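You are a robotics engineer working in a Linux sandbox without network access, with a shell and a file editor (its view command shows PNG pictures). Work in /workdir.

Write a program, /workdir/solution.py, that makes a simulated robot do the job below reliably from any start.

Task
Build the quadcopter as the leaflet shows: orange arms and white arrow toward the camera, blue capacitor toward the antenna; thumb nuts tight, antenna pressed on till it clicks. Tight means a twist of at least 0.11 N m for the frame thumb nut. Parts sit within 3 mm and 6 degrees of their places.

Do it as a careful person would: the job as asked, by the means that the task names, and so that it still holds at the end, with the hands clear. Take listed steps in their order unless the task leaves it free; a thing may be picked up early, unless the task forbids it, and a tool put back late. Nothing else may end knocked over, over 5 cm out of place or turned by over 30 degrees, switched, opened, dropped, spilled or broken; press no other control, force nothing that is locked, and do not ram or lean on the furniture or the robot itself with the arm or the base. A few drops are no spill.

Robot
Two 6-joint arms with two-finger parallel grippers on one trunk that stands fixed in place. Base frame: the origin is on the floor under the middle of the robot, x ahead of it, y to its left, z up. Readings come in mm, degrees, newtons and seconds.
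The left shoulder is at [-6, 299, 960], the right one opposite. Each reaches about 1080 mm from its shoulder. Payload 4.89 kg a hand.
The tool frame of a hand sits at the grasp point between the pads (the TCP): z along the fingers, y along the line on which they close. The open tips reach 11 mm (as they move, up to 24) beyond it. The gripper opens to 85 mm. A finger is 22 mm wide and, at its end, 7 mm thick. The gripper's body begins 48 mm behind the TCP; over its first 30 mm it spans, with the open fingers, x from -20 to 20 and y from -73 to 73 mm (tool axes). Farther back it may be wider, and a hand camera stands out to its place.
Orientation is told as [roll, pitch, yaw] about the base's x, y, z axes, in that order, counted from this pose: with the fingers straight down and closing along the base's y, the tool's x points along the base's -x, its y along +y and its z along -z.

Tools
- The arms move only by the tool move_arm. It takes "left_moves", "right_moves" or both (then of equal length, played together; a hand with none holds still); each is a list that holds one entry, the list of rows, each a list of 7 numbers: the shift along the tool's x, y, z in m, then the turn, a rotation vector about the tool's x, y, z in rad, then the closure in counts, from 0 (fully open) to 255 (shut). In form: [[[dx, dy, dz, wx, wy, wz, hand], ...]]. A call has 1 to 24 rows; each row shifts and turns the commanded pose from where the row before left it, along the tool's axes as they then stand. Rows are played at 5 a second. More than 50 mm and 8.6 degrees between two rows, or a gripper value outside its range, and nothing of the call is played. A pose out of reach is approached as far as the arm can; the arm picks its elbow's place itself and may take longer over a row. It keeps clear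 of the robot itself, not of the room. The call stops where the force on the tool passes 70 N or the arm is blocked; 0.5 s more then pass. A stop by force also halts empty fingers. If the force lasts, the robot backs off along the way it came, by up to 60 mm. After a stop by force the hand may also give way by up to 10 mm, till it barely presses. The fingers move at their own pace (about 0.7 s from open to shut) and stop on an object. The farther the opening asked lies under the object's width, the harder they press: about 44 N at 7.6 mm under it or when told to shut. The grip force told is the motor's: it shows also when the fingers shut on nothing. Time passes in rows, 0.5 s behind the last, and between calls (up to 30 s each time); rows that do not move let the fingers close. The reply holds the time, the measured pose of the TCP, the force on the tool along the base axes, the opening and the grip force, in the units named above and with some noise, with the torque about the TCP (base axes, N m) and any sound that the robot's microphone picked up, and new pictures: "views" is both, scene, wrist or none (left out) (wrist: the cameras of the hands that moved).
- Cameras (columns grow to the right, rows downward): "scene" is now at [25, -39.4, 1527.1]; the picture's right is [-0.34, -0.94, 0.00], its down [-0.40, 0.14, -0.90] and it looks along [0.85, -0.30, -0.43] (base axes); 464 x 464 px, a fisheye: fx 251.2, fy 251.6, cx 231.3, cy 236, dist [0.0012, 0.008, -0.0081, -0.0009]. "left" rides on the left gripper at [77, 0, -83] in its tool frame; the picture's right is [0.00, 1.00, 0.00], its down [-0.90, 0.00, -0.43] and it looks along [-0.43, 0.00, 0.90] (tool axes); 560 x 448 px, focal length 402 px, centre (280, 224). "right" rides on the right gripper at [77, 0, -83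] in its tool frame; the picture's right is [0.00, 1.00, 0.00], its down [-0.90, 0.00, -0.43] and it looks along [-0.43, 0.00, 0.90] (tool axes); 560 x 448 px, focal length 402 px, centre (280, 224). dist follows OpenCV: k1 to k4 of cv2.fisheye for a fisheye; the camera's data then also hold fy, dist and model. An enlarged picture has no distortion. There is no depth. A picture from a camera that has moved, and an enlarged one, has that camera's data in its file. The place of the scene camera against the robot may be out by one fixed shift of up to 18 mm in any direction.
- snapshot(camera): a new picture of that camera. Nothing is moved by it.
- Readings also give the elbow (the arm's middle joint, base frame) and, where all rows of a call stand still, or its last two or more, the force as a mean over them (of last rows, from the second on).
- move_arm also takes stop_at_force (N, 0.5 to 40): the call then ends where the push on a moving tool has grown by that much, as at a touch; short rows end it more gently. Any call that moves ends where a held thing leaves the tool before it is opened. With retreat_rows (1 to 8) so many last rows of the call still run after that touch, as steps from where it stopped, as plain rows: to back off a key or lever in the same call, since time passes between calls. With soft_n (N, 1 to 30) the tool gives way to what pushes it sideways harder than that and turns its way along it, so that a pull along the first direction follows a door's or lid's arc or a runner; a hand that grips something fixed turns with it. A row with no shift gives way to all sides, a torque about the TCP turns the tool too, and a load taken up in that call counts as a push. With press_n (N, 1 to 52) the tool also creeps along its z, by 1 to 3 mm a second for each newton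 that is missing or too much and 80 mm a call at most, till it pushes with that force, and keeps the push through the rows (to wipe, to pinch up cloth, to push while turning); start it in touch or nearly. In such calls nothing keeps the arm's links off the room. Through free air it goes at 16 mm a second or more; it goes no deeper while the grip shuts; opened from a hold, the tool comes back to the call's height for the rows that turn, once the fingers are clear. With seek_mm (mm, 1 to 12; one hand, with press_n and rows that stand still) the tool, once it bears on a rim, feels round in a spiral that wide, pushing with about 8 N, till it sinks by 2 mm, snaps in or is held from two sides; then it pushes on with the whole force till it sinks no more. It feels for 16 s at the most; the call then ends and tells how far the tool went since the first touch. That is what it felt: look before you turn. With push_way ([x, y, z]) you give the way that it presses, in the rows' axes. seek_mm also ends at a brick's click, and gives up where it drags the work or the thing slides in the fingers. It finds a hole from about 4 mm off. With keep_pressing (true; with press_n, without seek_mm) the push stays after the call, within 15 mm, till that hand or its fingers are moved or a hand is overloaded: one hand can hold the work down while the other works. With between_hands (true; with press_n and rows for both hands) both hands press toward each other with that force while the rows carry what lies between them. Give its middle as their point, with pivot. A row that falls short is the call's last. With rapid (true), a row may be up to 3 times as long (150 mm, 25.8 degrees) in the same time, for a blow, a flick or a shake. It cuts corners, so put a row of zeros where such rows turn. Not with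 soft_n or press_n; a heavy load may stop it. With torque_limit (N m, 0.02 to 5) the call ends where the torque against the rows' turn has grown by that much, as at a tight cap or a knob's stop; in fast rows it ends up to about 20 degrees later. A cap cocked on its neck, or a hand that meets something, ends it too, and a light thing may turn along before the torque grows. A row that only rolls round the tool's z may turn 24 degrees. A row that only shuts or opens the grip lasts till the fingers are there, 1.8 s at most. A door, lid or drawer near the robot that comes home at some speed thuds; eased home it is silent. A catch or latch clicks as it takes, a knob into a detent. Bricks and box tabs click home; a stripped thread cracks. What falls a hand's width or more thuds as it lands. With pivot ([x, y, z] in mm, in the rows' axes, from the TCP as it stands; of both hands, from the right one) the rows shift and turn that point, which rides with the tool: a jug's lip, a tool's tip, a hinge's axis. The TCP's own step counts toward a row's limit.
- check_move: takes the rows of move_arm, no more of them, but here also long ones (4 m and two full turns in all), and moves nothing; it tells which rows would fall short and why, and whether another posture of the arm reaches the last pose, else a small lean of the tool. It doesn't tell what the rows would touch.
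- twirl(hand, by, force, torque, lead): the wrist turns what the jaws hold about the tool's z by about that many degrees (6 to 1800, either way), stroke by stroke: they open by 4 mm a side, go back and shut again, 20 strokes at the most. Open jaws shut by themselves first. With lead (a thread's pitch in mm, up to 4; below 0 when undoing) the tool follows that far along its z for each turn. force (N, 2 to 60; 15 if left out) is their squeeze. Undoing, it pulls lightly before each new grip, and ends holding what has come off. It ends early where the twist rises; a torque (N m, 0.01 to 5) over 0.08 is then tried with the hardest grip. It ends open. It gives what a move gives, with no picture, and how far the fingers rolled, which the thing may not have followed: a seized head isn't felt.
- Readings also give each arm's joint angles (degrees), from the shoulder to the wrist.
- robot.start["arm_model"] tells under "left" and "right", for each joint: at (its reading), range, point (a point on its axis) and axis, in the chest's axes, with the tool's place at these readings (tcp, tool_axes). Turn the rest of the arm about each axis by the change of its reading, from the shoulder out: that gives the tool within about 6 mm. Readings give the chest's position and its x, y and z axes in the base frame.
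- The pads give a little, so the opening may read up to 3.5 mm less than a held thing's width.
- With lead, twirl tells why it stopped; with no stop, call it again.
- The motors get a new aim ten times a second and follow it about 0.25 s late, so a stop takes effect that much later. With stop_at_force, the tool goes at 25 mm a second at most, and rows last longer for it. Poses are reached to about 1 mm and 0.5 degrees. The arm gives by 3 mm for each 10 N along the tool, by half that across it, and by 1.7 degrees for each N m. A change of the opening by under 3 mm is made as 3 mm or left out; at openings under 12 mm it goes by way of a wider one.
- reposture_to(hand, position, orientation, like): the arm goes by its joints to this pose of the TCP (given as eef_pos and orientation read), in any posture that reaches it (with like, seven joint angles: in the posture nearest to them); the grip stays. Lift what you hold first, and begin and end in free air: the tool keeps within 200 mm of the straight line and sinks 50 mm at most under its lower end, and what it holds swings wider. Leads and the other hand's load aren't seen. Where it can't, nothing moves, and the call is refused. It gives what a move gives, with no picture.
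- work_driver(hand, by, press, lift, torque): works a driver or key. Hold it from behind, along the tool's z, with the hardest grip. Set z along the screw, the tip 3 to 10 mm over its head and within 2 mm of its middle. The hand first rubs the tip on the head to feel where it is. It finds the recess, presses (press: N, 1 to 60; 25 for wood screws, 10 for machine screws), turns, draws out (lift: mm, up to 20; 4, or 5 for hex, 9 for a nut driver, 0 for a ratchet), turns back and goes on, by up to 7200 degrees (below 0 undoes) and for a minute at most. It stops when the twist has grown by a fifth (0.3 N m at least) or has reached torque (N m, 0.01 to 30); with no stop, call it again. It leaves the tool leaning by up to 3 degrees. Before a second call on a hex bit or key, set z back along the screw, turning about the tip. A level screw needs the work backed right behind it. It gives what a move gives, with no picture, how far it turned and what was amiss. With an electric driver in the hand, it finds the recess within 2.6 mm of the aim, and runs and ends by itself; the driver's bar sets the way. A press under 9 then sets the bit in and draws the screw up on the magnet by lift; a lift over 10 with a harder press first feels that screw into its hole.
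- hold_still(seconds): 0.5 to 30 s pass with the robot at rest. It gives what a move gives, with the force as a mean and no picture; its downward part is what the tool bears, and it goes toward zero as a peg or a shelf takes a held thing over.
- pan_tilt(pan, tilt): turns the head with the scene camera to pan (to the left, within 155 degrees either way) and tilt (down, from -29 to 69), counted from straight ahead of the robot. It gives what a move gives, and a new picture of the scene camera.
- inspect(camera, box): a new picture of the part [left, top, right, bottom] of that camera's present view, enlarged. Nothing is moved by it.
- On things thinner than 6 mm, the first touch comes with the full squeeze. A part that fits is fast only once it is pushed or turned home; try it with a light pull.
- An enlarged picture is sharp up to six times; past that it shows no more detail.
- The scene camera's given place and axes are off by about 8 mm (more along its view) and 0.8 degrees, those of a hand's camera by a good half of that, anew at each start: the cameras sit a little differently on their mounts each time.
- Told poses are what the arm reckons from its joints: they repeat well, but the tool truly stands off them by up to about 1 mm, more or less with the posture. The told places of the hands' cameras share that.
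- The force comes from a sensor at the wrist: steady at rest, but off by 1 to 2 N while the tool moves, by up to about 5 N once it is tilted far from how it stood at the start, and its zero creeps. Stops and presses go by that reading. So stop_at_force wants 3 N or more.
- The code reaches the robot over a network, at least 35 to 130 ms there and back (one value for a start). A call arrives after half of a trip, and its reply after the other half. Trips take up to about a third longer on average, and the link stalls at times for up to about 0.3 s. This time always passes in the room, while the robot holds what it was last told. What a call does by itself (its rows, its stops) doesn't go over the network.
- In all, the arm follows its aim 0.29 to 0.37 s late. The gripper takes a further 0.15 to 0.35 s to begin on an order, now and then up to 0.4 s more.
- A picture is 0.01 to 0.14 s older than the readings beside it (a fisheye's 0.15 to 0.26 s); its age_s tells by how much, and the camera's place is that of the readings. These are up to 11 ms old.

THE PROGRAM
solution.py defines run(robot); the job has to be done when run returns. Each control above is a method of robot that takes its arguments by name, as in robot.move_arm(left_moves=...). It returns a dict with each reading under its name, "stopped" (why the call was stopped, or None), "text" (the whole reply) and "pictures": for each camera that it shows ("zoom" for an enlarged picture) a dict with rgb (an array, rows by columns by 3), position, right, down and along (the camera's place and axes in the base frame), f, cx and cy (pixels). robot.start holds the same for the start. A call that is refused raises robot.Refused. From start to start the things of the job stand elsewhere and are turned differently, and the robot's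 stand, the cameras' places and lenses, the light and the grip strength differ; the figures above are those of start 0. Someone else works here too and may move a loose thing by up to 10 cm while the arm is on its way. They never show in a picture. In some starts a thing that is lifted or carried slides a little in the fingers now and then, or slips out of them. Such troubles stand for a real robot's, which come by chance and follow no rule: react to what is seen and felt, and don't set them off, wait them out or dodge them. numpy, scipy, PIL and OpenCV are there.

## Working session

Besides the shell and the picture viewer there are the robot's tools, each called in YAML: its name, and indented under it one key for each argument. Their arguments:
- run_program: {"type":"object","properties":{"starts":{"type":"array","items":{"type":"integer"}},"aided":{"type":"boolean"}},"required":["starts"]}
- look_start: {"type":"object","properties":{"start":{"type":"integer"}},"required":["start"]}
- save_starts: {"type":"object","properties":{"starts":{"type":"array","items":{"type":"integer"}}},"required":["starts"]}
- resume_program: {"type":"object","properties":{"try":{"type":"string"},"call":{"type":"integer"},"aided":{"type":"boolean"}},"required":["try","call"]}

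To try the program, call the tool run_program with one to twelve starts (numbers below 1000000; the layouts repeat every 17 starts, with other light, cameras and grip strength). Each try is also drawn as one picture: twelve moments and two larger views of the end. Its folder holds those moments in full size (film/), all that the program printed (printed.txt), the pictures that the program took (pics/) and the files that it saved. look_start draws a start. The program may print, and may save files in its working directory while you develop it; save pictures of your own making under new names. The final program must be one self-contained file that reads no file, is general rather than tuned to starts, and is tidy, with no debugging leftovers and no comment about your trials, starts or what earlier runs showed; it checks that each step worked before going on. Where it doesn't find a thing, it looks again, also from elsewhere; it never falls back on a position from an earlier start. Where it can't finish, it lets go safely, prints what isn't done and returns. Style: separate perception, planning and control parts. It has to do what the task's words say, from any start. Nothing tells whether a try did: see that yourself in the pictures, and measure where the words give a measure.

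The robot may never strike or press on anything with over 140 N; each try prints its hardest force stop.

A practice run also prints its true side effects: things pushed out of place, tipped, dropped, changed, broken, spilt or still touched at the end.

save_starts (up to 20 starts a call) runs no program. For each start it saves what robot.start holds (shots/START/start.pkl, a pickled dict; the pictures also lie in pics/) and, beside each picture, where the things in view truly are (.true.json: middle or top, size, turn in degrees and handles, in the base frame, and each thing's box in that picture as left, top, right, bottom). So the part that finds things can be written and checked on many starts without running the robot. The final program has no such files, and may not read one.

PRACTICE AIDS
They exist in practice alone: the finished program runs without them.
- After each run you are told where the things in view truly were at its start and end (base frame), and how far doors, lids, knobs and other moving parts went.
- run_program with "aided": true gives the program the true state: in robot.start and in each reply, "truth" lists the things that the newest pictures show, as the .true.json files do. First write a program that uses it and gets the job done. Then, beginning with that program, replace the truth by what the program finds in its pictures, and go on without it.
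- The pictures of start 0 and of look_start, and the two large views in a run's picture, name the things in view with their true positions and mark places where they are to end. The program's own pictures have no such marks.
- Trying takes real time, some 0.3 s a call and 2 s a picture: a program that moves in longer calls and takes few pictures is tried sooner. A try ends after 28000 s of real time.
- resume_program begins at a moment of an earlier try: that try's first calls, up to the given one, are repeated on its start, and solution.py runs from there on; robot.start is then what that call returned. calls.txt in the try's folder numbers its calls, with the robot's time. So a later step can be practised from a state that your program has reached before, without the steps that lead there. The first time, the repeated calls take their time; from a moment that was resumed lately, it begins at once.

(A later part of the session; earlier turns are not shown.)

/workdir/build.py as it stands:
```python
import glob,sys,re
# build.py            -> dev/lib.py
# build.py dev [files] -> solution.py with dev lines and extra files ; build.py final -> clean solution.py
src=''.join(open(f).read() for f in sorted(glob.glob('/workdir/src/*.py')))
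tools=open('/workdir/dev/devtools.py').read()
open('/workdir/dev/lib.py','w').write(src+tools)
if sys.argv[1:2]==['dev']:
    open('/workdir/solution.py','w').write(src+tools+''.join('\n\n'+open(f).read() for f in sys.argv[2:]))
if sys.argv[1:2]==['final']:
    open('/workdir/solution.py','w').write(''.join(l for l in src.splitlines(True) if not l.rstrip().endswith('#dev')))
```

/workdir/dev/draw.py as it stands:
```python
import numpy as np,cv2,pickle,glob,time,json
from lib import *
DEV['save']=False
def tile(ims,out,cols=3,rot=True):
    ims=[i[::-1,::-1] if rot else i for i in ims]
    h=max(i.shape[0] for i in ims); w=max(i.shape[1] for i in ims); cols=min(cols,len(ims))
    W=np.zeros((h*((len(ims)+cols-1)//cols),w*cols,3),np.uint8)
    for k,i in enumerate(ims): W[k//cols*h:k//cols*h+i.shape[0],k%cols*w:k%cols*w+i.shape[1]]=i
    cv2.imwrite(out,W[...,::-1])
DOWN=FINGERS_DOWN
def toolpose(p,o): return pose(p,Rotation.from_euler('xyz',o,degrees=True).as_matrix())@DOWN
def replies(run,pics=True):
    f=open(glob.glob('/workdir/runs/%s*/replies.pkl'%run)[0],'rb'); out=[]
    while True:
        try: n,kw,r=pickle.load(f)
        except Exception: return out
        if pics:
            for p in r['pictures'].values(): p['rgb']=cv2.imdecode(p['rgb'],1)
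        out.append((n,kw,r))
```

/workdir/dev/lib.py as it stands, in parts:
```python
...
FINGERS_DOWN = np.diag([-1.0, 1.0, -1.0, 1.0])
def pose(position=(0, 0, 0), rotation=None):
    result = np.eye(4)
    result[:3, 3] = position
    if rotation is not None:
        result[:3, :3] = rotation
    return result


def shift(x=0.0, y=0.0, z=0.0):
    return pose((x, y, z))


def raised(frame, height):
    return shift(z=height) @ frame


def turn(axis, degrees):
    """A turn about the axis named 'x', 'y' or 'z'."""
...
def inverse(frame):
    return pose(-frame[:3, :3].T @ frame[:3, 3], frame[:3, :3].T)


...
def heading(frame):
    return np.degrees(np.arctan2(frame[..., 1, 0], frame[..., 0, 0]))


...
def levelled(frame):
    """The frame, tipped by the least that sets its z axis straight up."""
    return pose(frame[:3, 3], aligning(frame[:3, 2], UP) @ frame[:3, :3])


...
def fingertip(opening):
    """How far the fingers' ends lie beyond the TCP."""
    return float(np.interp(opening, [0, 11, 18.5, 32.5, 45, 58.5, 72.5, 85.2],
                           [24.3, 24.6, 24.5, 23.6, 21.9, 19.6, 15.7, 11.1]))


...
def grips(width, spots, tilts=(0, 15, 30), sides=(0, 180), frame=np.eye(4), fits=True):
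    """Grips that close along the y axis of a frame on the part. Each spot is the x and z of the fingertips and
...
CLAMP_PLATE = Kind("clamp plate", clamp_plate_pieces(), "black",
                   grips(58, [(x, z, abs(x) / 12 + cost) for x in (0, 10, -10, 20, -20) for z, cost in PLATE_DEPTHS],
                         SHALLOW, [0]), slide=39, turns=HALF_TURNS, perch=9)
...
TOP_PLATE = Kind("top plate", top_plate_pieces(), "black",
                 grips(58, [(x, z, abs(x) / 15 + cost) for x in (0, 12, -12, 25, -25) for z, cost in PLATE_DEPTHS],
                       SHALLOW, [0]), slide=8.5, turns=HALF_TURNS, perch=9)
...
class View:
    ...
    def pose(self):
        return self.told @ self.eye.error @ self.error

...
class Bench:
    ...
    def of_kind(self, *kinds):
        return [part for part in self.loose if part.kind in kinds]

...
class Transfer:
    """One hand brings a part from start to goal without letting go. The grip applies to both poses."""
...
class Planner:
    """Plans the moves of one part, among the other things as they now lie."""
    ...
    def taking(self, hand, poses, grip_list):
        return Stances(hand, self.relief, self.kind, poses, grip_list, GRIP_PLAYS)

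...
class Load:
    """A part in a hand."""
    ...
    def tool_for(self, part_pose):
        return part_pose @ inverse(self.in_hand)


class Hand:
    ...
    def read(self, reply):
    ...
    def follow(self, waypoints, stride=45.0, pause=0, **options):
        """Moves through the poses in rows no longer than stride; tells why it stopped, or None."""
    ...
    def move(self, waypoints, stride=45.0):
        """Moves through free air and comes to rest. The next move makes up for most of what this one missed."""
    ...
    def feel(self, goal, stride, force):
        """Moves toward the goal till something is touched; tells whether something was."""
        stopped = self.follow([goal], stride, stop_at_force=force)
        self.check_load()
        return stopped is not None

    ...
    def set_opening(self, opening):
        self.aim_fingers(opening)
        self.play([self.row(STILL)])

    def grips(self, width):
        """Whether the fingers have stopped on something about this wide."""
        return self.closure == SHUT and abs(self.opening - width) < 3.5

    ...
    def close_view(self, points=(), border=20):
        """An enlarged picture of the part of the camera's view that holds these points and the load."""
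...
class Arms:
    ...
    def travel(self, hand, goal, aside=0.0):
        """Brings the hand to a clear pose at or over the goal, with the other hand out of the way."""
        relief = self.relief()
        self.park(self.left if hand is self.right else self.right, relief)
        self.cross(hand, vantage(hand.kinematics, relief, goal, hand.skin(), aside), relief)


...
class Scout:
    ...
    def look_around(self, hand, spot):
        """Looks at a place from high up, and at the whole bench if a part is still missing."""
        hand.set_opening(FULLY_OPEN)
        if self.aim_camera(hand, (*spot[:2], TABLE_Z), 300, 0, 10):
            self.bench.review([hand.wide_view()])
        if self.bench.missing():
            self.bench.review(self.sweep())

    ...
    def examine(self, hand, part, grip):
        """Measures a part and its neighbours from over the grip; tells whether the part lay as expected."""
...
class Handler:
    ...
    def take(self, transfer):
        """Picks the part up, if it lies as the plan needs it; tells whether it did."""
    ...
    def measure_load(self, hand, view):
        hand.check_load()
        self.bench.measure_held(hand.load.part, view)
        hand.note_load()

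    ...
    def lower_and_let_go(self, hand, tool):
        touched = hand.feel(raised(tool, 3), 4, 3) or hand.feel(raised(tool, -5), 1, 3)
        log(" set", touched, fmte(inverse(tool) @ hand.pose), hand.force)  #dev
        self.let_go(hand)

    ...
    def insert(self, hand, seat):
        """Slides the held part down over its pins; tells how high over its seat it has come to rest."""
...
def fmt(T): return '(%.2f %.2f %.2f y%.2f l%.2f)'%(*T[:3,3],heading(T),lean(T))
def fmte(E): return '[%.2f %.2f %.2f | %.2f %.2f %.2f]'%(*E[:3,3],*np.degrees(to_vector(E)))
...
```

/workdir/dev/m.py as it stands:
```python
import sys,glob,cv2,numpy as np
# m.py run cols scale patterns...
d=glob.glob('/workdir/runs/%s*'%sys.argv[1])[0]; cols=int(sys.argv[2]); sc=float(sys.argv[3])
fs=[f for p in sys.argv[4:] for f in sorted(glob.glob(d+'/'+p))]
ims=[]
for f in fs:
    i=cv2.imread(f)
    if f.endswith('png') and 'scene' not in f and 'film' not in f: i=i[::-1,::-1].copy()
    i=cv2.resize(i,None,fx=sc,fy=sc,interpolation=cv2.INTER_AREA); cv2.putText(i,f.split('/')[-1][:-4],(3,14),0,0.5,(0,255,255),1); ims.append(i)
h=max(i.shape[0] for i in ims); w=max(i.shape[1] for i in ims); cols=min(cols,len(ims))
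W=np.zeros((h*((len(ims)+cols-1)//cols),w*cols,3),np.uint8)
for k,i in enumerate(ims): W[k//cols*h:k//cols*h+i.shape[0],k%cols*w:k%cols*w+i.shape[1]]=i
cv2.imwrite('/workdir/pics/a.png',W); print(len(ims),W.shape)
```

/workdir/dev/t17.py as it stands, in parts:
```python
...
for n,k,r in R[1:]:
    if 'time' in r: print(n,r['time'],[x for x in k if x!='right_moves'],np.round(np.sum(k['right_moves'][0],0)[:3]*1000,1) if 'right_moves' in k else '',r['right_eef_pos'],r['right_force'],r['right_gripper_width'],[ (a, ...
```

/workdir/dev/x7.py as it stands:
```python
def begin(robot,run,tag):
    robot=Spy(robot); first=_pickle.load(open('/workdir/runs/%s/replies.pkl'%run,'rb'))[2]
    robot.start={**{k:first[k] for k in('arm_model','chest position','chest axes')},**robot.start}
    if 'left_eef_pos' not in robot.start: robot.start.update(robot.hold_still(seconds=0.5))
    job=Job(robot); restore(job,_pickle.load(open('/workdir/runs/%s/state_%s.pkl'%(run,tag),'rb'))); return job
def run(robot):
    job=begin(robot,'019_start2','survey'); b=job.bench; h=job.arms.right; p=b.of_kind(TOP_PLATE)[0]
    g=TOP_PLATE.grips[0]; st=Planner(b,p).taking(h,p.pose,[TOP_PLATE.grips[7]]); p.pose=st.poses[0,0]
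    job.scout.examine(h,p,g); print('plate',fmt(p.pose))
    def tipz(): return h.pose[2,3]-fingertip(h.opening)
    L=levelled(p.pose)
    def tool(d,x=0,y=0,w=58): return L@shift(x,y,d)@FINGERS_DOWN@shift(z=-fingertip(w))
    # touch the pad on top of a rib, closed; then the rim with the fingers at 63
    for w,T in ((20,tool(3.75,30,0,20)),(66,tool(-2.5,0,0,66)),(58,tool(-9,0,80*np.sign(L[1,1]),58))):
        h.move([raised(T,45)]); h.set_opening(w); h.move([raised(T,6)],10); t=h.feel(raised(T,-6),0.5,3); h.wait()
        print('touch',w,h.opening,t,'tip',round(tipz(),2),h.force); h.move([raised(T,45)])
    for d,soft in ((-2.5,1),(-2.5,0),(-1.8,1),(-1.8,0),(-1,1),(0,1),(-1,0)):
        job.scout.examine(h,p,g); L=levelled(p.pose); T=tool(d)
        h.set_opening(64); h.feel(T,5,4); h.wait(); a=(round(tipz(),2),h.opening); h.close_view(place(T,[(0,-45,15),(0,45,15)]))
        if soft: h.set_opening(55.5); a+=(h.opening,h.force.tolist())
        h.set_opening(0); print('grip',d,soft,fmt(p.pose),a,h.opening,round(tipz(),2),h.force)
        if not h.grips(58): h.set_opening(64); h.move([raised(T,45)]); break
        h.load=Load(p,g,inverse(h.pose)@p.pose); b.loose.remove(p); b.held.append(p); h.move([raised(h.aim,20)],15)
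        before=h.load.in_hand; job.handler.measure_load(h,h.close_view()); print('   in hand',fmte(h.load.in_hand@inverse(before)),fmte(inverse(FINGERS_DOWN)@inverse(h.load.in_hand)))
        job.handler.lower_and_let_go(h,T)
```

```bash
cd /workdir && ls runs/020_start2/pics | grep png | tail -12; python3 - <<'E'
import sys; sys.path.insert(0,'dev')
from rp import *
R=replies('020',False)
for n,(k,kw,r) in enumerate(R):
    if n>=len(R)-9 and 'time' in r: print(n,k,r['time'],r['right_eef_pos'],r['right_gripper_width'],r['right_grip_force'],r['right_force'],r['stopped'],r.get('heard'), r['text'][-300:] if n==len(R)-3 else '')
E
```

```text
147_zoom.png
151_zoom.png
156_zoom.png
164_right.png
165_zoom.png
167_zoom.png
171_zoom.png
175_zoom.png
182_right.png
183_zoom.png
186_zoom.png
190_zoom.png
102 move_arm 269.6 [806.8, -638.5, 825.7] 64.0 0.0 [0.0, -1.5, -2.2] None None 
103 move_arm 272.4 [816.4, -638.4, 772.0] 64.0 0.1 [0.3, -0.4, 0.3] None None 
104 hold_still 273.5 [816.7, -638.2, 772.4] 64.0 0.2 [0.4, -0.3, 0.0] None None 
106 move_arm 275.2 [816.6, -638.8, 775.5] 56.0 0.1 [0.0, 0.4, -0.9] stopped in row 1 (right hand): the held thing left the tool; the commanded pose is now the measured one None 
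107 move_arm 277.1 [817.5, -638.4, 780.7] 0.0 24.4 [-0.6, 0.2, 0.8] stopped in row 1 (right hand): the held thing left the tool; the commanded pose is now the measured one None s allow a turn about the tool's z of: [200.0, -140.0]
chest position: [0.0, -0.1, 959.9]
chest axes: [[1.0, 0.0, 0.0001], [0.0, 1.0, -0.0001], [-0.0001, 0.0001, 1.0]]
head pan, tilt: [-14.5, 40.8]
stopped in row 1 (right hand): the held thing left the tool; the commanded pose is now the measured one
108 move_arm 278.8 [817.6, -638.4, 780.2] 64.0 0.1 [-0.4, 0.2, -0.5] None None 
109 move_arm 280.1 [816.6, -638.4, 816.4] 64.0 0.1 [-0.3, 0.6, -1.3] None None 
```

```bash
cd /workdir && python3 dev/m.py 020_start2 2 1.3 'pics/171_zoom.png' 'pics/175_zoom.png' 'pics/190_zoom.png' 'film/11*'; ls runs/007_start0 | head -20
```

```text
4 (1164, 1664, 3)
calls.txt
film
film.png
fingers.pkl
pics
printed.txt
side.pkl
solution.py
```

View /workdir/pics/a.png

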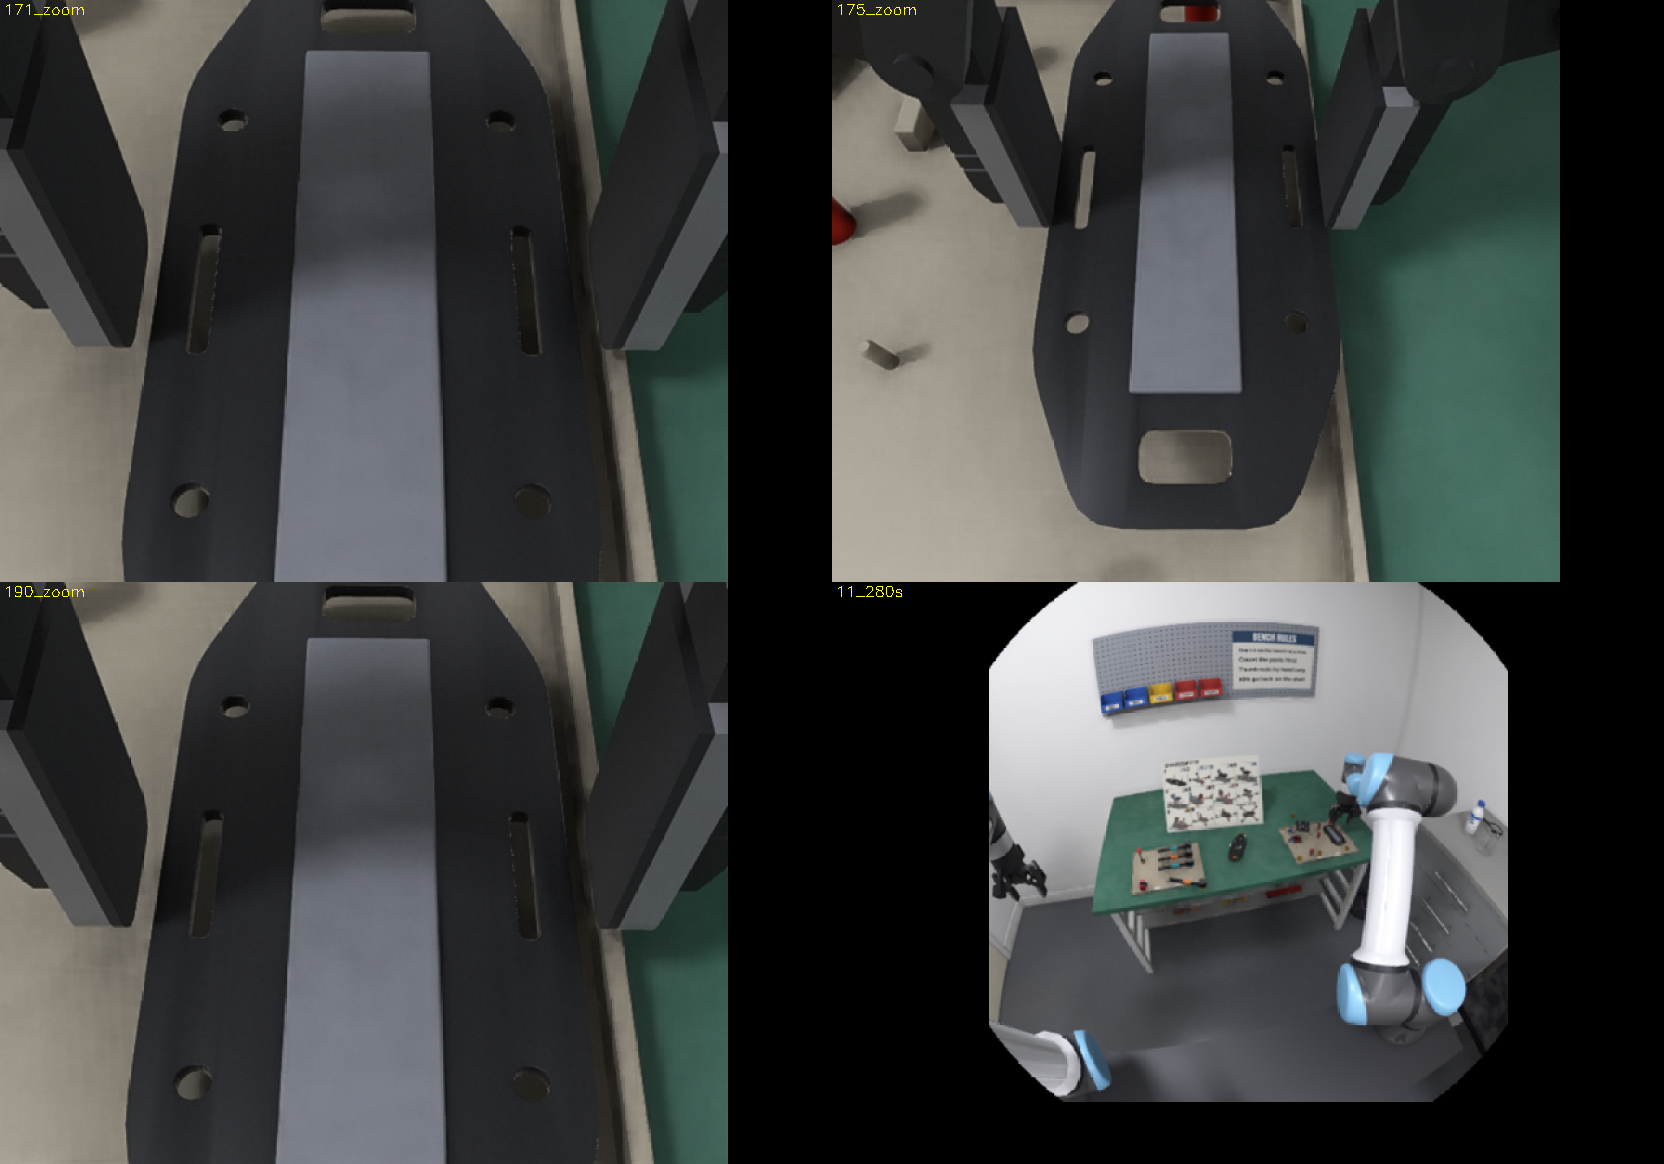

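```bash
cd /workdir && python3 - <<'E'
s=open('dev/x7.py').read(); open('dev/begin.py','w').write(s[:s.index('def run(')])
E
cat > dev/x8.py <<'E'
def run(robot):
    job=begin(robot,'019_start2','survey'); b=job.bench; h=job.arms.right; H=job.handler
    def tipz(): return h.pose[2,3]-fingertip(h.opening)
    def hold(p,g):
        h.load=Load(p,g,inverse(h.pose)@p.pose); b.loose.remove(p); b.held.append(p); h.move([raised(h.aim,20)],15)
        before=h.load.in_hand; H.measure_load(h,h.close_view()); print('   in hand',fmte(h.load.in_hand@inverse(before)),fmte(inverse(FINGERS_DOWN)@inverse(h.load.in_hand)))
    c=b.of_kind(CLAMP_PLATE)[0]; gl=grips(33.5,[(15.25,8,0)],[0],[0,180])+grips(33.5,[(15.25,8,0)],[0],[0],frame=turn('z',90))
    for g in (gl[0],gl[1]):
        st=Planner(b,c).taking(h,c.pose,[g]); c.pose=st.poses[0,0]; print('pin grip cost',st.costs)
        t=Transfer(0,h,c,g,5.0,c.pose,c.pose); T=c.pose@g.tool
        if np.isfinite(st.costs[0,0]) and H.take(t):
            print('   pins',h.opening,fmte(inverse(g.tool@h.load.in_hand))); h.move([raised(h.aim,60)]); H.measure_load(h,h.close_view()); print('   later',fmte(inverse(g.tool@h.load.in_hand))); h.move([raised(T,20)]); H.lower_and_let_go(h,T)
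    p=b.of_kind(TOP_PLATE)[0]
    g=TOP_PLATE.grips[0]; st=Planner(b,p).taking(h,p.pose,[TOP_PLATE.grips[7]]); p.pose=st.poses[0,0]
    def tool(d,x=0,y=0,w=58): return levelled(p.pose)@shift(x,y,d)@FINGERS_DOWN@shift(z=-fingertip(w))
    for k,(w,pre,soft) in enumerate(((64,0,0),(62,2,1),(62,2,0),(64,1,0),(62,0,1),(64,0,0),(68,0,0))):
        job.scout.examine(h,p,g); T=tool(0)
        h.set_opening(w); h.feel(raised(T,3),5,4); t=h.feel(raised(T,-5),1,3); a=(t,round(tipz(),2),h.opening)
        if pre: h.follow([raised(h.aim,-pre)],pause=1); a+=(h.force.tolist(),)
        if soft: h.set_opening(55.5); a+=(h.opening,h.force.tolist())
        h.set_opening(0); print('grip',w,pre,soft,fmt(p.pose),a,h.opening,round(tipz(),2),h.force)
        if not h.grips(58): h.set_opening(64); h.move([raised(T,45)]); job.scout.look_around(h,p.centre); p=b.of_kind(TOP_PLATE)[0]; continue
        hold(p,g); goal=shift(720,-280,739.8)@turn('z',heading(p.pose))
        job.arms.travel(h,raised(h.load.tool_for(goal),20)); H.lower_and_let_go(h,h.load.tool_for(goal))
E
python3 build.py dev dev/begin.py dev/x8.py
```

```text
(no output)
```

resume_program:
  try: "019_start2"
  call: 57

```text
start 2: the program crashed; ended at 310 s after 124 calls; force stops 0; side effects: quad roof is still touched; picture: runs/021_start2/film.png
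truly, at the start (base frame, mm): bottom plate middle [849.0, -203.0, 767.0], turned 154.0 degrees; orange motor arm middle [706.0, 13.0, 764.0], turned -116.0 degrees; standoff middle [735.0, -466.0, 758.0], turned 10.0 degrees; orange motor arm middle [843.0, 47.0, 769.0], turned -90.0 degrees; teal motor arm middle [793.0, 47.0, 769.0], turned -90.0 degrees; teal motor arm middle [893.0, 47.0, 769.0], turned -90.0 degrees; standoff middle [823.0, -541.0, 758.0], turned -134.0 degrees; clamp plate middle [906.0, -504.0, 763.0], turned 156.0 degrees; speed controller board middle [835.0, -436.0, 749.0], turned -90.0 degrees; flight controller board middle [893.0, -443.0, 748.0], turned -90.0 degrees; nose camera middle [725.0, 170.0, 757.0], turned -91.0 degrees; top plate middle [816.0, -638.0, 755.0], turned 0.0 degrees; frame thumb nut middle [723.0, -411.0, 750.0], turned 87.0 degrees; frame thumb nut middle [729.0, -500.0, 750.0], turned -176.0 degrees; arm tray middle [811.0, 85.0, 747.0], turned -90.0 degrees
truly, at the end (base frame, mm): bottom plate middle [849.0, -203.0, 767.0], turned 154.0 degrees; orange motor arm middle [706.0, 13.0, 764.0], turned -116.0 degrees; orange motor arm middle [843.0, 47.0, 769.0], turned -90.0 degrees; teal motor arm middle [793.0, 47.0, 769.0], turned -90.0 degrees; teal motor arm middle [893.0, 47.0, 769.0], turned -90.0 degrees; nose camera middle [725.0, 170.0, 757.0], turned -91.0 degrees; top plate middle [721.0, -279.0, 742.0], turned 0.0 degrees; plate tray middle [811.0, -535.0, 748.0], turned -90.0 degrees; arm tray middle [811.0, 85.0, 747.0], turned -90.0 degrees; quadcopter leaflet middle [1099.0, -149.0, 873.0], turned -96.0 degrees
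pin grip cost [[0.1789433]]
   pins 33.5 [0.72 0.18 -0.41 | -0.10 -0.15 -0.13]
   later [0.77 0.24 -0.42 | -0.09 -0.18 -0.17]
pin grip cost [[0.00175255]]
   pins 33.5 [0.62 -0.16 0.66 | -0.07 -0.91 -0.15]
   later [0.62 -0.19 0.70 | -0.08 -0.88 -0.13]
grip 64 0 0 (815.72 -638.03 752.90 y-0.02 l0.16) (False, np.float64(749.49), 64.0) 58.0 749.37 [-1.1 -0.9  2.7]
   in hand [-0.25 -0.25 -0.23 | 0.23 0.05 -0.06] [-0.11 0.18 -15.92 | 0.23 -0.14 0.03]
grip 62 2 1 (719.58 -279.21 740.15 y-0.19 l0.18) (True, np.float64(739.82), 62.4, [-1.2, -0.3, 3.4], 58.0, [-1.3, 0.1, 6.0]) 58.0 739.95 [-2.3  0.5  7.1]
   in hand [-0.01 -0.32 -0.32 | 0.30 0.04 0.15] [0.04 0.24 -19.16 | -0.06 -0.26 -0.04]
grip 62 2 0 (720.27 -279.38 740.07 y-0.29 l0.10) (True, np.float64(739.88), 62.4, [-1.4, 0.1, 3.5]) 58.0 739.71 [-1.9  1.2  6.9]
   in hand [0.26 0.78 -0.04 | 0.17 0.11 -0.06] [-0.45 0.09 -19.29 | -0.18 -0.26 0.07]
grip 64 1 0 (719.27 -279.72 740.73 y-0.21 l0.29) (True, np.float64(740.38), 64.3, [-0.5, -0.7, 2.2]) 58.0 740.18 [-4.2  0.2  7.7]
   in hand [-0.64 -0.47 0.11 | 0.18 -0.01 -0.14] [0.65 0.08 -19.25 | -0.06 -0.18 0.02]
grip 62 0 1 (720.10 -280.11 740.24 y-0.06 l0.18) (True, np.float64(739.84), 62.4, 58.0, [-0.8, 0.8, 2.0]) 58.0 739.87 [-0.6  1.   2.7]
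   in hand [0.14 0.58 -0.03 | 0.28 0.03 -0.20] [-0.16 0.00 -19.29 | -0.05 -0.26 0.03]
Traceback (most recent call last):
  File "solution.py", line 2399, in run
    job.arms.travel(h,raised(h.load.tool_for(goal),20)); H.lower_and_let_go(h,h.load.tool_for(goal))
                                                         ~~~~~~~~~~~~~~~~~~^^^^^^^^^^^^^^^^^^^^^^^^^
  File "solution.py", line 2054, in lower_and_let_go
    touched = hand.feel(raised(tool, 3), 4, 3) or hand.feel(raised(tool, -5), 1, 3)
              ~~~~~~~~~^^^^^^^^^^^^^^^^^^^^^^^
  File "solution.py", line 1792, in feel
    self.check_load()
    ~~~~~~~~~~~~~~~^^
  File "solution.py", line 1813, in check_load
    raise Trouble(f"the {self.load.part.kind.name} has left the fingers")
<run_path>.Trouble: the top plate has left the fingers
```

```bash
cd /workdir; wc -l src/*.py; cat src/a_geometry.py src/b_shapes.py
```

```text
   124 src/a_geometry.py
   267 src/b_shapes.py
   154 src/bb_kinds.py
   284 src/c_vision.py
   182 src/cc_finding.py
    60 src/ce_fixtures.py
   267 src/d_bench.py
    67 src/e_kinematics.py
   281 src/f_planning.py
   193 src/g_control.py
   115 src/h_looking.py
   196 src/i_handling.py
   116 src/j_job.py
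  2306 total
"""Builds the quadcopter of the leaflet with a two-armed robot.

The right hand does all the fitting; the left hand passes over the parts that the right cannot reach.
Lengths are in mm, angles in degrees, poses are 4 x 4 matrices in the robot's base frame.

Sections: geometry, shapes of the parts, perception, planning, control, the job.
"""
import itertools
from collections import Counter
from dataclasses import dataclass, field
from functools import cached_property, lru_cache

import cv2
import numpy as np
from scipy import ndimage
from scipy.linalg import block_diag
from scipy.spatial import ConvexHull
from scipy.spatial.transform import Rotation


class Trouble(Exception):
    """A step did not go as planned; it may be tried again."""


class Impasse(Exception):
    """The job cannot be taken any further."""


# ======================================================================================================
# Geometry
# ======================================================================================================

UP = np.array([0.0, 0.0, 1.0])
FINGERS_DOWN = np.diag([-1.0, 1.0, -1.0, 1.0])


def pose(position=(0, 0, 0), rotation=None):
    result = np.eye(4)
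    result[:3, 3] = position
    if rotation is not None:
        result[:3, :3] = rotation
    return result


def shift(x=0.0, y=0.0, z=0.0):
    return pose((x, y, z))


def raised(frame, height):
    return shift(z=height) @ frame


def turn(axis, degrees):
    """A turn about the axis named 'x', 'y' or 'z'."""
    i, j = {"x": (1, 2), "y": (2, 0), "z": (0, 1)}[axis]
    cos, sin = np.cos(np.radians(degrees)), np.sin(np.radians(degrees))
    result = np.eye(4)
    result[i, i], result[i, j], result[j, i], result[j, j] = cos, -sin, sin, cos
    return result


def spun(frame, point, degrees):
    """The frame, turned about the upright line through one of its points."""
    pivot = shift(*place(frame, point))
    return pivot @ turn("z", degrees) @ inverse(pivot) @ frame


def from_vector(radians):
    return Rotation.from_rotvec(radians).as_matrix()


def to_vector(rotation):
    return Rotation.from_matrix(rotation[:3, :3]).as_rotvec()


def inverse(frame):
    return pose(-frame[:3, :3].T @ frame[:3, 3], frame[:3, :3].T)


def place(frame, points):
    """Points given in a frame, expressed in that frame's parent."""
    return np.asarray(points, float) @ frame[:3, :3].T + frame[:3, 3]


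def place_all(frames, points):
    return points @ frames[:, :3, :3].transpose(0, 2, 1) + frames[:, None, :3, 3]


def unit(vectors):
    return vectors / np.maximum(np.linalg.norm(vectors, axis=-1, keepdims=True), 1e-12)


def heading(frame):
    return np.degrees(np.arctan2(frame[..., 1, 0], frame[..., 0, 0]))


def lean(frame):
    """The angle between the frame's z axis and straight up."""
    return np.degrees(np.arccos(np.clip(frame[2, 2], -1, 1)))


def distance(a, b):
    return float(np.linalg.norm(a[:3, 3] - b[:3, 3]))


def angle_between(a, b):
    return float(np.degrees(np.linalg.norm(to_vector(a[:3, :3].T @ b[:3, :3]))))


def blend(a, b, share):
    """The pose that lies this share of the way from a to b."""
    rotation = a[:3, :3] @ from_vector(share * to_vector(a[:3, :3].T @ b[:3, :3]))
    return pose(a[:3, 3] + share * (b[:3, 3] - a[:3, 3]), rotation)


def aligning(source, target):
    """The smallest rotation that takes one direction to another."""
    axis = np.cross(source, target)
    return from_vector(unit(axis) * np.arctan2(np.linalg.norm(axis), source @ target))


def levelled(frame):
    """The frame, tipped by the least that sets its z axis straight up."""
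    return pose(frame[:3, 3], aligning(frame[:3, 2], UP) @ frame[:3, :3])


# ======================================================================================================
# Shapes: every thing is a set of convex, coloured pieces
# ======================================================================================================

TABLE_Z = 740.0
TRAY_FLOOR = 4.0
CORNERS = [(1, 1), (1, -1), (-1, -1), (-1, 1)]
STUDS = [(32.0 * a, 21.0 * b) for a, b in CORNERS]
STACK_PINS = [(15.25 * a, 15.25 * b) for a, b in CORNERS]
CAMERA_PINS = [(62.0, 11.5), (62.0, -11.5)]
SOCKET = (-82.0, 0.0)
MOTOR = (105.0, 0.0)
STUD_TOP = 55.0
PEG_SPACING = 15.0


class Piece:
    """A convex solid of one colour. Holes are convex outlines that run through it along z."""

    def __init__(self, vertices, colour, holes=(), traced=True):
        self.vertices = np.asarray(vertices, float)
        self.colour = colour
        self.holes = [np.asarray(hole, float) for hole in holes]
        self.traced = traced and colour != "metal"
        hull = ConvexHull(self.vertices)
        self.triangles = self.vertices[hull.simplices]
        self.planes = np.unique(hull.equations.round(5), axis=0)
        self.hole_planes = [ConvexHull(hole).equations for hole in self.holes]
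        self.low, self.high = self.vertices.min(0), self.vertices.max(0)
        self.centre = (self.low + self.high) / 2
        self.radius = np.linalg.norm(self.vertices - self.centre, axis=1).max()

    def moved(self, frame, traced=True):
        """The piece at another pose, which has to be upright if the piece has holes."""
        holes = [place(frame, at_height(hole, 0))[:, :2] for hole in self.holes]
        return Piece(place(frame, self.vertices), self.colour, holes, self.traced and traced)

    def entry(self, origin, rays):
        """How far along each unit ray the piece is met; infinite where it is missed."""
        result = np.full(len(rays), np.inf)
        offset = self.centre - origin
        near = np.flatnonzero((rays @ offset) ** 2 >= offset @ offset - self.radius ** 2)
        if not len(near):
            return result
        rays = rays[near]
        slope = rays @ self.planes[:, :3].T
        slope[np.abs(slope) < 1e-9] = 1e-9
        reach = -(self.planes[:, :3] @ origin + self.planes[:, 3]) / slope
        enters = np.where(slope < 0, reach, -np.inf).max(1)
        hit = (enters < np.where(slope > 0, reach, np.inf).min(1)) & (enters > 0)
        for planes in self.hole_planes:
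            through = hit.copy()
            for z in (self.low[2], self.high[2]):
                spot = origin[:2] + rays[:, :2] * ((z - origin[2]) / (rays[:, 2:] + 1e-12))
                through &= (spot @ planes[:, :2].T + planes[:, 2]).max(1) < 0
            hit &= ~through
        result[near[hit]] = enters[hit]
        return result

    def surface(self, spacing):
        """Points spread over the piece's faces."""
        points = [self.vertices]
        for a, b, c in self.triangles:
            steps = int(max(np.linalg.norm(b - a), np.linalg.norm(c - a), np.linalg.norm(c - b)) / spacing) + 1
            u, v = np.mgrid[:steps + 1, :steps + 1].reshape(2, -1) / steps
            inside = u + v <= 1 + 1e-9
            points.append(a + u[inside, None] * (b - a) + v[inside, None] * (c - a))
        return thinned(np.vstack(points), spacing * 0.7)


def thinned(points, spacing):
    cells = (points / spacing).round().astype(np.int64) @ (1, 1 << 20, 1 << 40)
    return points[np.unique(cells, return_index=True)[1]]


def circle(diameter, at=(0, 0), sides=20, start=0.0):
    angles = np.radians(start + np.arange(sides) * 360 / sides)
    return np.asarray(at) + diameter / 2 * np.c_[np.cos(angles), np.sin(angles)]


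def rectangle(x0, x1, y0, y1):
    return np.array([(x0, y0), (x1, y0), (x1, y1), (x0, y1)], float)


def mirrored(upper_half):
    """A counter-clockwise outline from its corners with y > 0, listed from front to back."""
    upper_half = np.asarray(upper_half, float)
    return np.vstack([upper_half, upper_half[::-1] * (1, -1)])


def rounded(outline, cut):
    """The outline with each corner bent round, from that far before it to that far behind it."""
    points = []
    cuts = np.broadcast_to(cut, len(outline))
    for before, corner, after, size in zip(np.roll(outline, 1, 0), outline, np.roll(outline, -1, 0), cuts):
        a, b = corner + size * unit(before - corner), corner + size * unit(after - corner)
        points += [(1 - t) ** 2 * a + 2 * t * (1 - t) * corner + t ** 2 * b for t in (0, 1 / 3, 2 / 3, 1)]
    return np.array(points)


def at_height(outline, z):
    return np.c_[outline, np.full(len(outline), float(z))]


def slab(outline, z0, z1, colour, holes=(), traced=True):
    return Piece(np.vstack([at_height(outline, z0), at_height(outline, z1)]), colour, holes, traced)


def box(x0, x1, y0, y1, z0, z1, colour, traced=True):
    return slab(rectangle(x0, x1, min(y0, y1), max(y0, y1)), z0, z1, colour, traced=traced)


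def turned(profile, colour, at=(0, 0), traced=True):
    """A round piece from its (diameter, height) pairs."""
    return Piece(np.vstack([at_height(circle(d, at), z) for d, z in profile]), colour, traced=traced)


def bore(diameter, z, at=(0, 0)):
    """The dark mouth of a deep hole in a face at height z."""
    return turned([(diameter, z - 0.02), (diameter, z + 0.02)], "bore", at)


def arrow(tail, neck, tip, shaft, head, z, colour):
    return [box(tail, neck, -shaft / 2, shaft / 2, z, z + 0.15, colour),
            slab(np.array([(neck, -head / 2), (tip, 0), (neck, head / 2)]), z, z + 0.15, colour)]


def bottom_plate_pieces():
    outline = rounded(mirrored([(78, 17.95), (40, 28.9), (-40, 28.9), (-92.9, 9.95)]), 6.9)
    windows = [rounded(rectangle(-8.1, 8.1, -9.1, 9.1), 4.2), rounded(rectangle(-68.1, -49.9, -5.1, 5.1), 4.2)]
    pieces = [slab(outline, 8.8, 10.8, "black", windows)] + arrow(49, 56, 63.1, 3.4, 9.9, 11.1, "orange")
    for x, y in STUDS:
        peg = (x - np.sign(x) * PEG_SPACING / 2 ** 0.5, y - np.sign(y) * PEG_SPACING / 2 ** 0.5)
        pieces += [turned([(14, 0), (14, 8.8)], "black", (x, y), traced=False),
                   turned([(4, 11), (4, 43.2)], "metal", (x, y)),
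                   turned([(4.06, 43.2), (4.06, STUD_TOP - 1.2), (1.9, STUD_TOP)], "steel", (x, y)),
                   turned([(4, 11), (4, 14.3), (2, 15.6)], "metal", peg)]
    pieces += [turned([(3.6, 11), (3.6, 21.5), (1.6, 23)], "metal", at) for at in CAMERA_PINS]
    return pieces + [turned([(14, 0), (14, 8.8)], "black", (-80, 0), traced=False),
                     slab(circle(11, SOCKET, 6, 30), 11.1, 14.8, "gold"),
                     turned([(6, 14.8), (6, 21.8), (4.6, 22.8)], "gold", SOCKET)]


def motor_arm_pieces(colour):
    root = rounded(mirrored([(34.1, 5.45), (10, 6.35), (-20.35, 6.35)]), [0.1, 5, 4.4, 4.4, 5, 0.1])
    sleeve = [at_height(rectangle(34.1, 61.9, -6.15, 6.15), z) for z in (0.25, 6.95)]
    return [slab(root, 0.25, 4.75, "black", [circle(4.55), circle(4.55, (-PEG_SPACING, 0))]),
            box(20, 34.1, -3.3, 3.3, 4.75, 7, "black"),
            Piece(np.vstack(sleeve + [at_height(rectangle(34.7, 61.3, -5.55, 5.55), 7.7)]), colour),
            slab(rectangle(61.9, 80.9, -5.65, 5.65), 0.25, 4.75, "black"), box(61.9, 92, -3.3, 3.3, 4.75, 7, "black"),
            slab(np.vstack([[(80.9, 5.65), (80.9, -5.65)], circle(28.7, MOTOR)]), 0.25, 4.75, "black"),
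            turned([(18, -11), (27.5, -1), (27.5, 0.25)], colour, MOTOR, traced=False),
            turned([(27.8, 4.75), (27.8, 20.4), (26, 21.1)], "black", MOTOR),
            turned([(25, 21.1), (24, 21.6)], "metal", MOTOR), turned([(5, 21.6), (5, 38)], "metal", MOTOR)]


def clamp_plate_pieces():
    holes = [circle(4.45, at) for at in STUDS] + [circle(16.2)]
    pieces = [slab(rounded(rectangle(-40.9, 40.9, -28.9, 28.9), 8.8), 0.2, 2.3, "black", holes)]
    for at in STACK_PINS:
        pieces += [slab(circle(5.9, at, 6), 2.5, 5.5, "steel"),
                   turned([(3, 5.5), (3, 22.5), (1.4, 24)], "metal", at)]
    return pieces


def grommets(colour):
    pieces = []
    for at in STACK_PINS:
        pieces += [turned([(6.5, 0), (7.25, 1.2), (7.25, 3.2)], colour, at, traced=False),
                   turned([(7.25, 4.9), (7.25, 6.9), (6.5, 8)], colour, at), bore(3.8, 8, at)]
    return pieces


def speed_controller_pieces():
    can = turned([(8.7, 0), (9.7, 0.6), (9.7, 14.7), (8.7, 15.3)], "blue")
    return grommets("purple") + [
        slab(rounded(rectangle(-20.9, 20.9, -20.9, 20.9), 3.8), 3.3, 4.9, "green"),
        box(-10.4, 10.4, -16.9, 16.9, 4.9, 7.9, "red"), box(-11, 11, -17, 17, 0.2, 3.3, "black", traced=False),
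        box(-11.5, 11.5, 17.5, 20.9, 4.9, 5, "metal"), box(-11.5, 11.5, -20.9, -17.5, 4.9, 5, "metal"),
        box(-23, -19, -2.5, 2.5, 4.9, 6, "metal"), can.moved(shift(-38.2, 0, 5.1) @ turn("y", 90))]


def flight_controller_pieces():
    return grommets("yellow") + arrow(2, 10, 18, 3.9, 11.2, 4.95, "white") + [
        slab(rounded(rectangle(-19.45, 19.45, -19.45, 19.45), 4), 3.3, 4.95, "blue"),
        box(-10, 0, -5, 5, 4.95, 6, "black"), box(-17, -11.8, -8.2, 8.2, 4.95, 5.5, "metal"),
        box(-6, 6, 14, 18.9, 4.95, 7.85, "white"), box(-4.4, 4.4, -19.3, -12.3, 4.95, 8, "metal"),
        box(-11, 11, -15, 15, 0.2, 3.3, "black", traced=False)]


def nose_camera_pieces():
    lens = turned([(13.5, -1), (16, 4), (16, 8.6), (12, 11.3)], "black")
    pieces = [box(-9.9, 7.6, -16, 16, 0, 4.8, "crimson"), box(-8.9, 4.8, -9.4, 9.4, 4.8, 24.6, "black"),
              lens.moved(shift(6, 0, 16.3) @ turn("y", 75))]
    for side in (1, -1):
        pieces += [slab(rounded(rectangle(-10, 6.9, *sorted((9.4 * side, 16 * side))), 1.2), 4.8, 24, "crimson"),
                   bore(4.3, 24, (0, 11.6 * side))]
    return pieces


def standoff_pieces():
    return [turned([(10.2, 0), (11, 0.5), (11, 27.5), (10.2, 28)], "red")]


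def top_plate_pieces():
    outline = rounded(mirrored([(67.9, 16.9), (40, 28.9), (-40, 28.9), (-67.9, 16.9)]), 6.8)
    holes = [circle(4.45, at) for at in STUDS]
    holes += [rounded(rectangle(-10.9, 10.9, y - 1.6, y + 1.6), 1.2) for y in (22.5, -22.5)]
    holes += [rounded(rectangle(x - 4.55, x + 4.55, -8.05, 8.05), 3.2) for x in (56.4, -56.4)]
    return [slab(outline, 0.2, 2.3, "black", holes), box(-45.8, 45.8, -9.9, 9.9, 2.5, 3.75, "grey")]


def nut_pieces():
    return [turned([(13, 0), (13, 2.8)], "gold"), turned([(17.9, 2.8), (17.9, 11.9)], "gold"),
            bore(4.15, 11.9), bore(4.15, 0)]


def antenna_pieces():
    return [turned([(12.5, 0), (12.5, 9)], "gold"), turned([(12, 9), (12, 18), (6, 20)], "black"),
            turned([(5.1, 20), (5.1, 53)], "black"),
            turned([(6.3, 53), (17.7, 57.4), (17.7, 69.9), (14.6, 72)], "red")]


def tray_pieces(length, ribs, pegs=()):
    """A tray whose x axis points away from the robot, with its label at the near side."""
    a, b, rim = 112, length / 2, 10.5
    pieces = [slab(rounded(rectangle(-a, a, -b, b), 8), 0, TRAY_FLOOR, "tray"),
              box(-104, -94, -46, 46, TRAY_FLOOR, TRAY_FLOOR + 0.2, "metal")]
    pieces += [box(4 - a, a - 4, side * (b - 3.5), side * b, TRAY_FLOOR, rim, "tray") for side in (1, -1)]
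    pieces += [box(x, x + 3.5, 4 - b, b - 4, TRAY_FLOOR, rim, "tray") for x in (-a, a - 3.5)]
    pieces += [box(x - p, x + p, y - q, y + q, TRAY_FLOOR, top, "tray") for x, y, p, q, top in ribs]
    return pieces + [turned([(4, TRAY_FLOOR), (4, 16)], "tray", at) for at in pegs]


def leaflet_pieces():
    """The standing leaflet, with its origin in the middle of its lower front edge."""
    return [Piece([(x, y, z) for y in (210, -210) for x, z in ((0, 0), (120, 265), (193, 0))], "white")]


FINGER_WIDTH = 22.0
FULLY_OPEN = 85.2


def fingertip(opening):
    """How far the fingers' ends lie beyond the TCP."""
    return float(np.interp(opening, [0, 11, 18.5, 32.5, 45, 58.5, 72.5, 85.2],
                           [24.3, 24.6, 24.5, 23.6, 21.9, 19.6, 15.7, 11.1]))


def hand_pieces(opening, closing_to=None):
    """The gripper in its tool frame: two pads, their links, and the housings of the drive and the camera.
    With closing_to, the pads fill the room that they sweep."""
    half, edge = opening / 2, FINGER_WIDTH / 2
    closing_to = opening if closing_to is None else closing_to
    pads, links = [], []
    for side in (1, -1):
        def level(x, inner, outer, z):
            return [(a * x, side * y, z) for a in (1, -1) for y in (inner, outer)]
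        tip, root = fingertip(closing_to), fingertip(opening) - 37
        pads.append(Piece(level(edge, closing_to / 2, half + 7, tip) + level(edge, closing_to / 2, half + 14, root),
                          "hand"))
        links.append(Piece(level(14, half + 2, half + 17, root) + level(20, half + 2, half + 31, root - 22)
                           + level(20, 5, half / 2 + 52, -78), "hand"))
    return pads + links + [box(-38, 38, -44, 44, -150, -62, "hand"), box(38, 105, -28, 28, -125, -62, "hand"),
                           turned([(125, -300), (125, -140)], "hand")]
```

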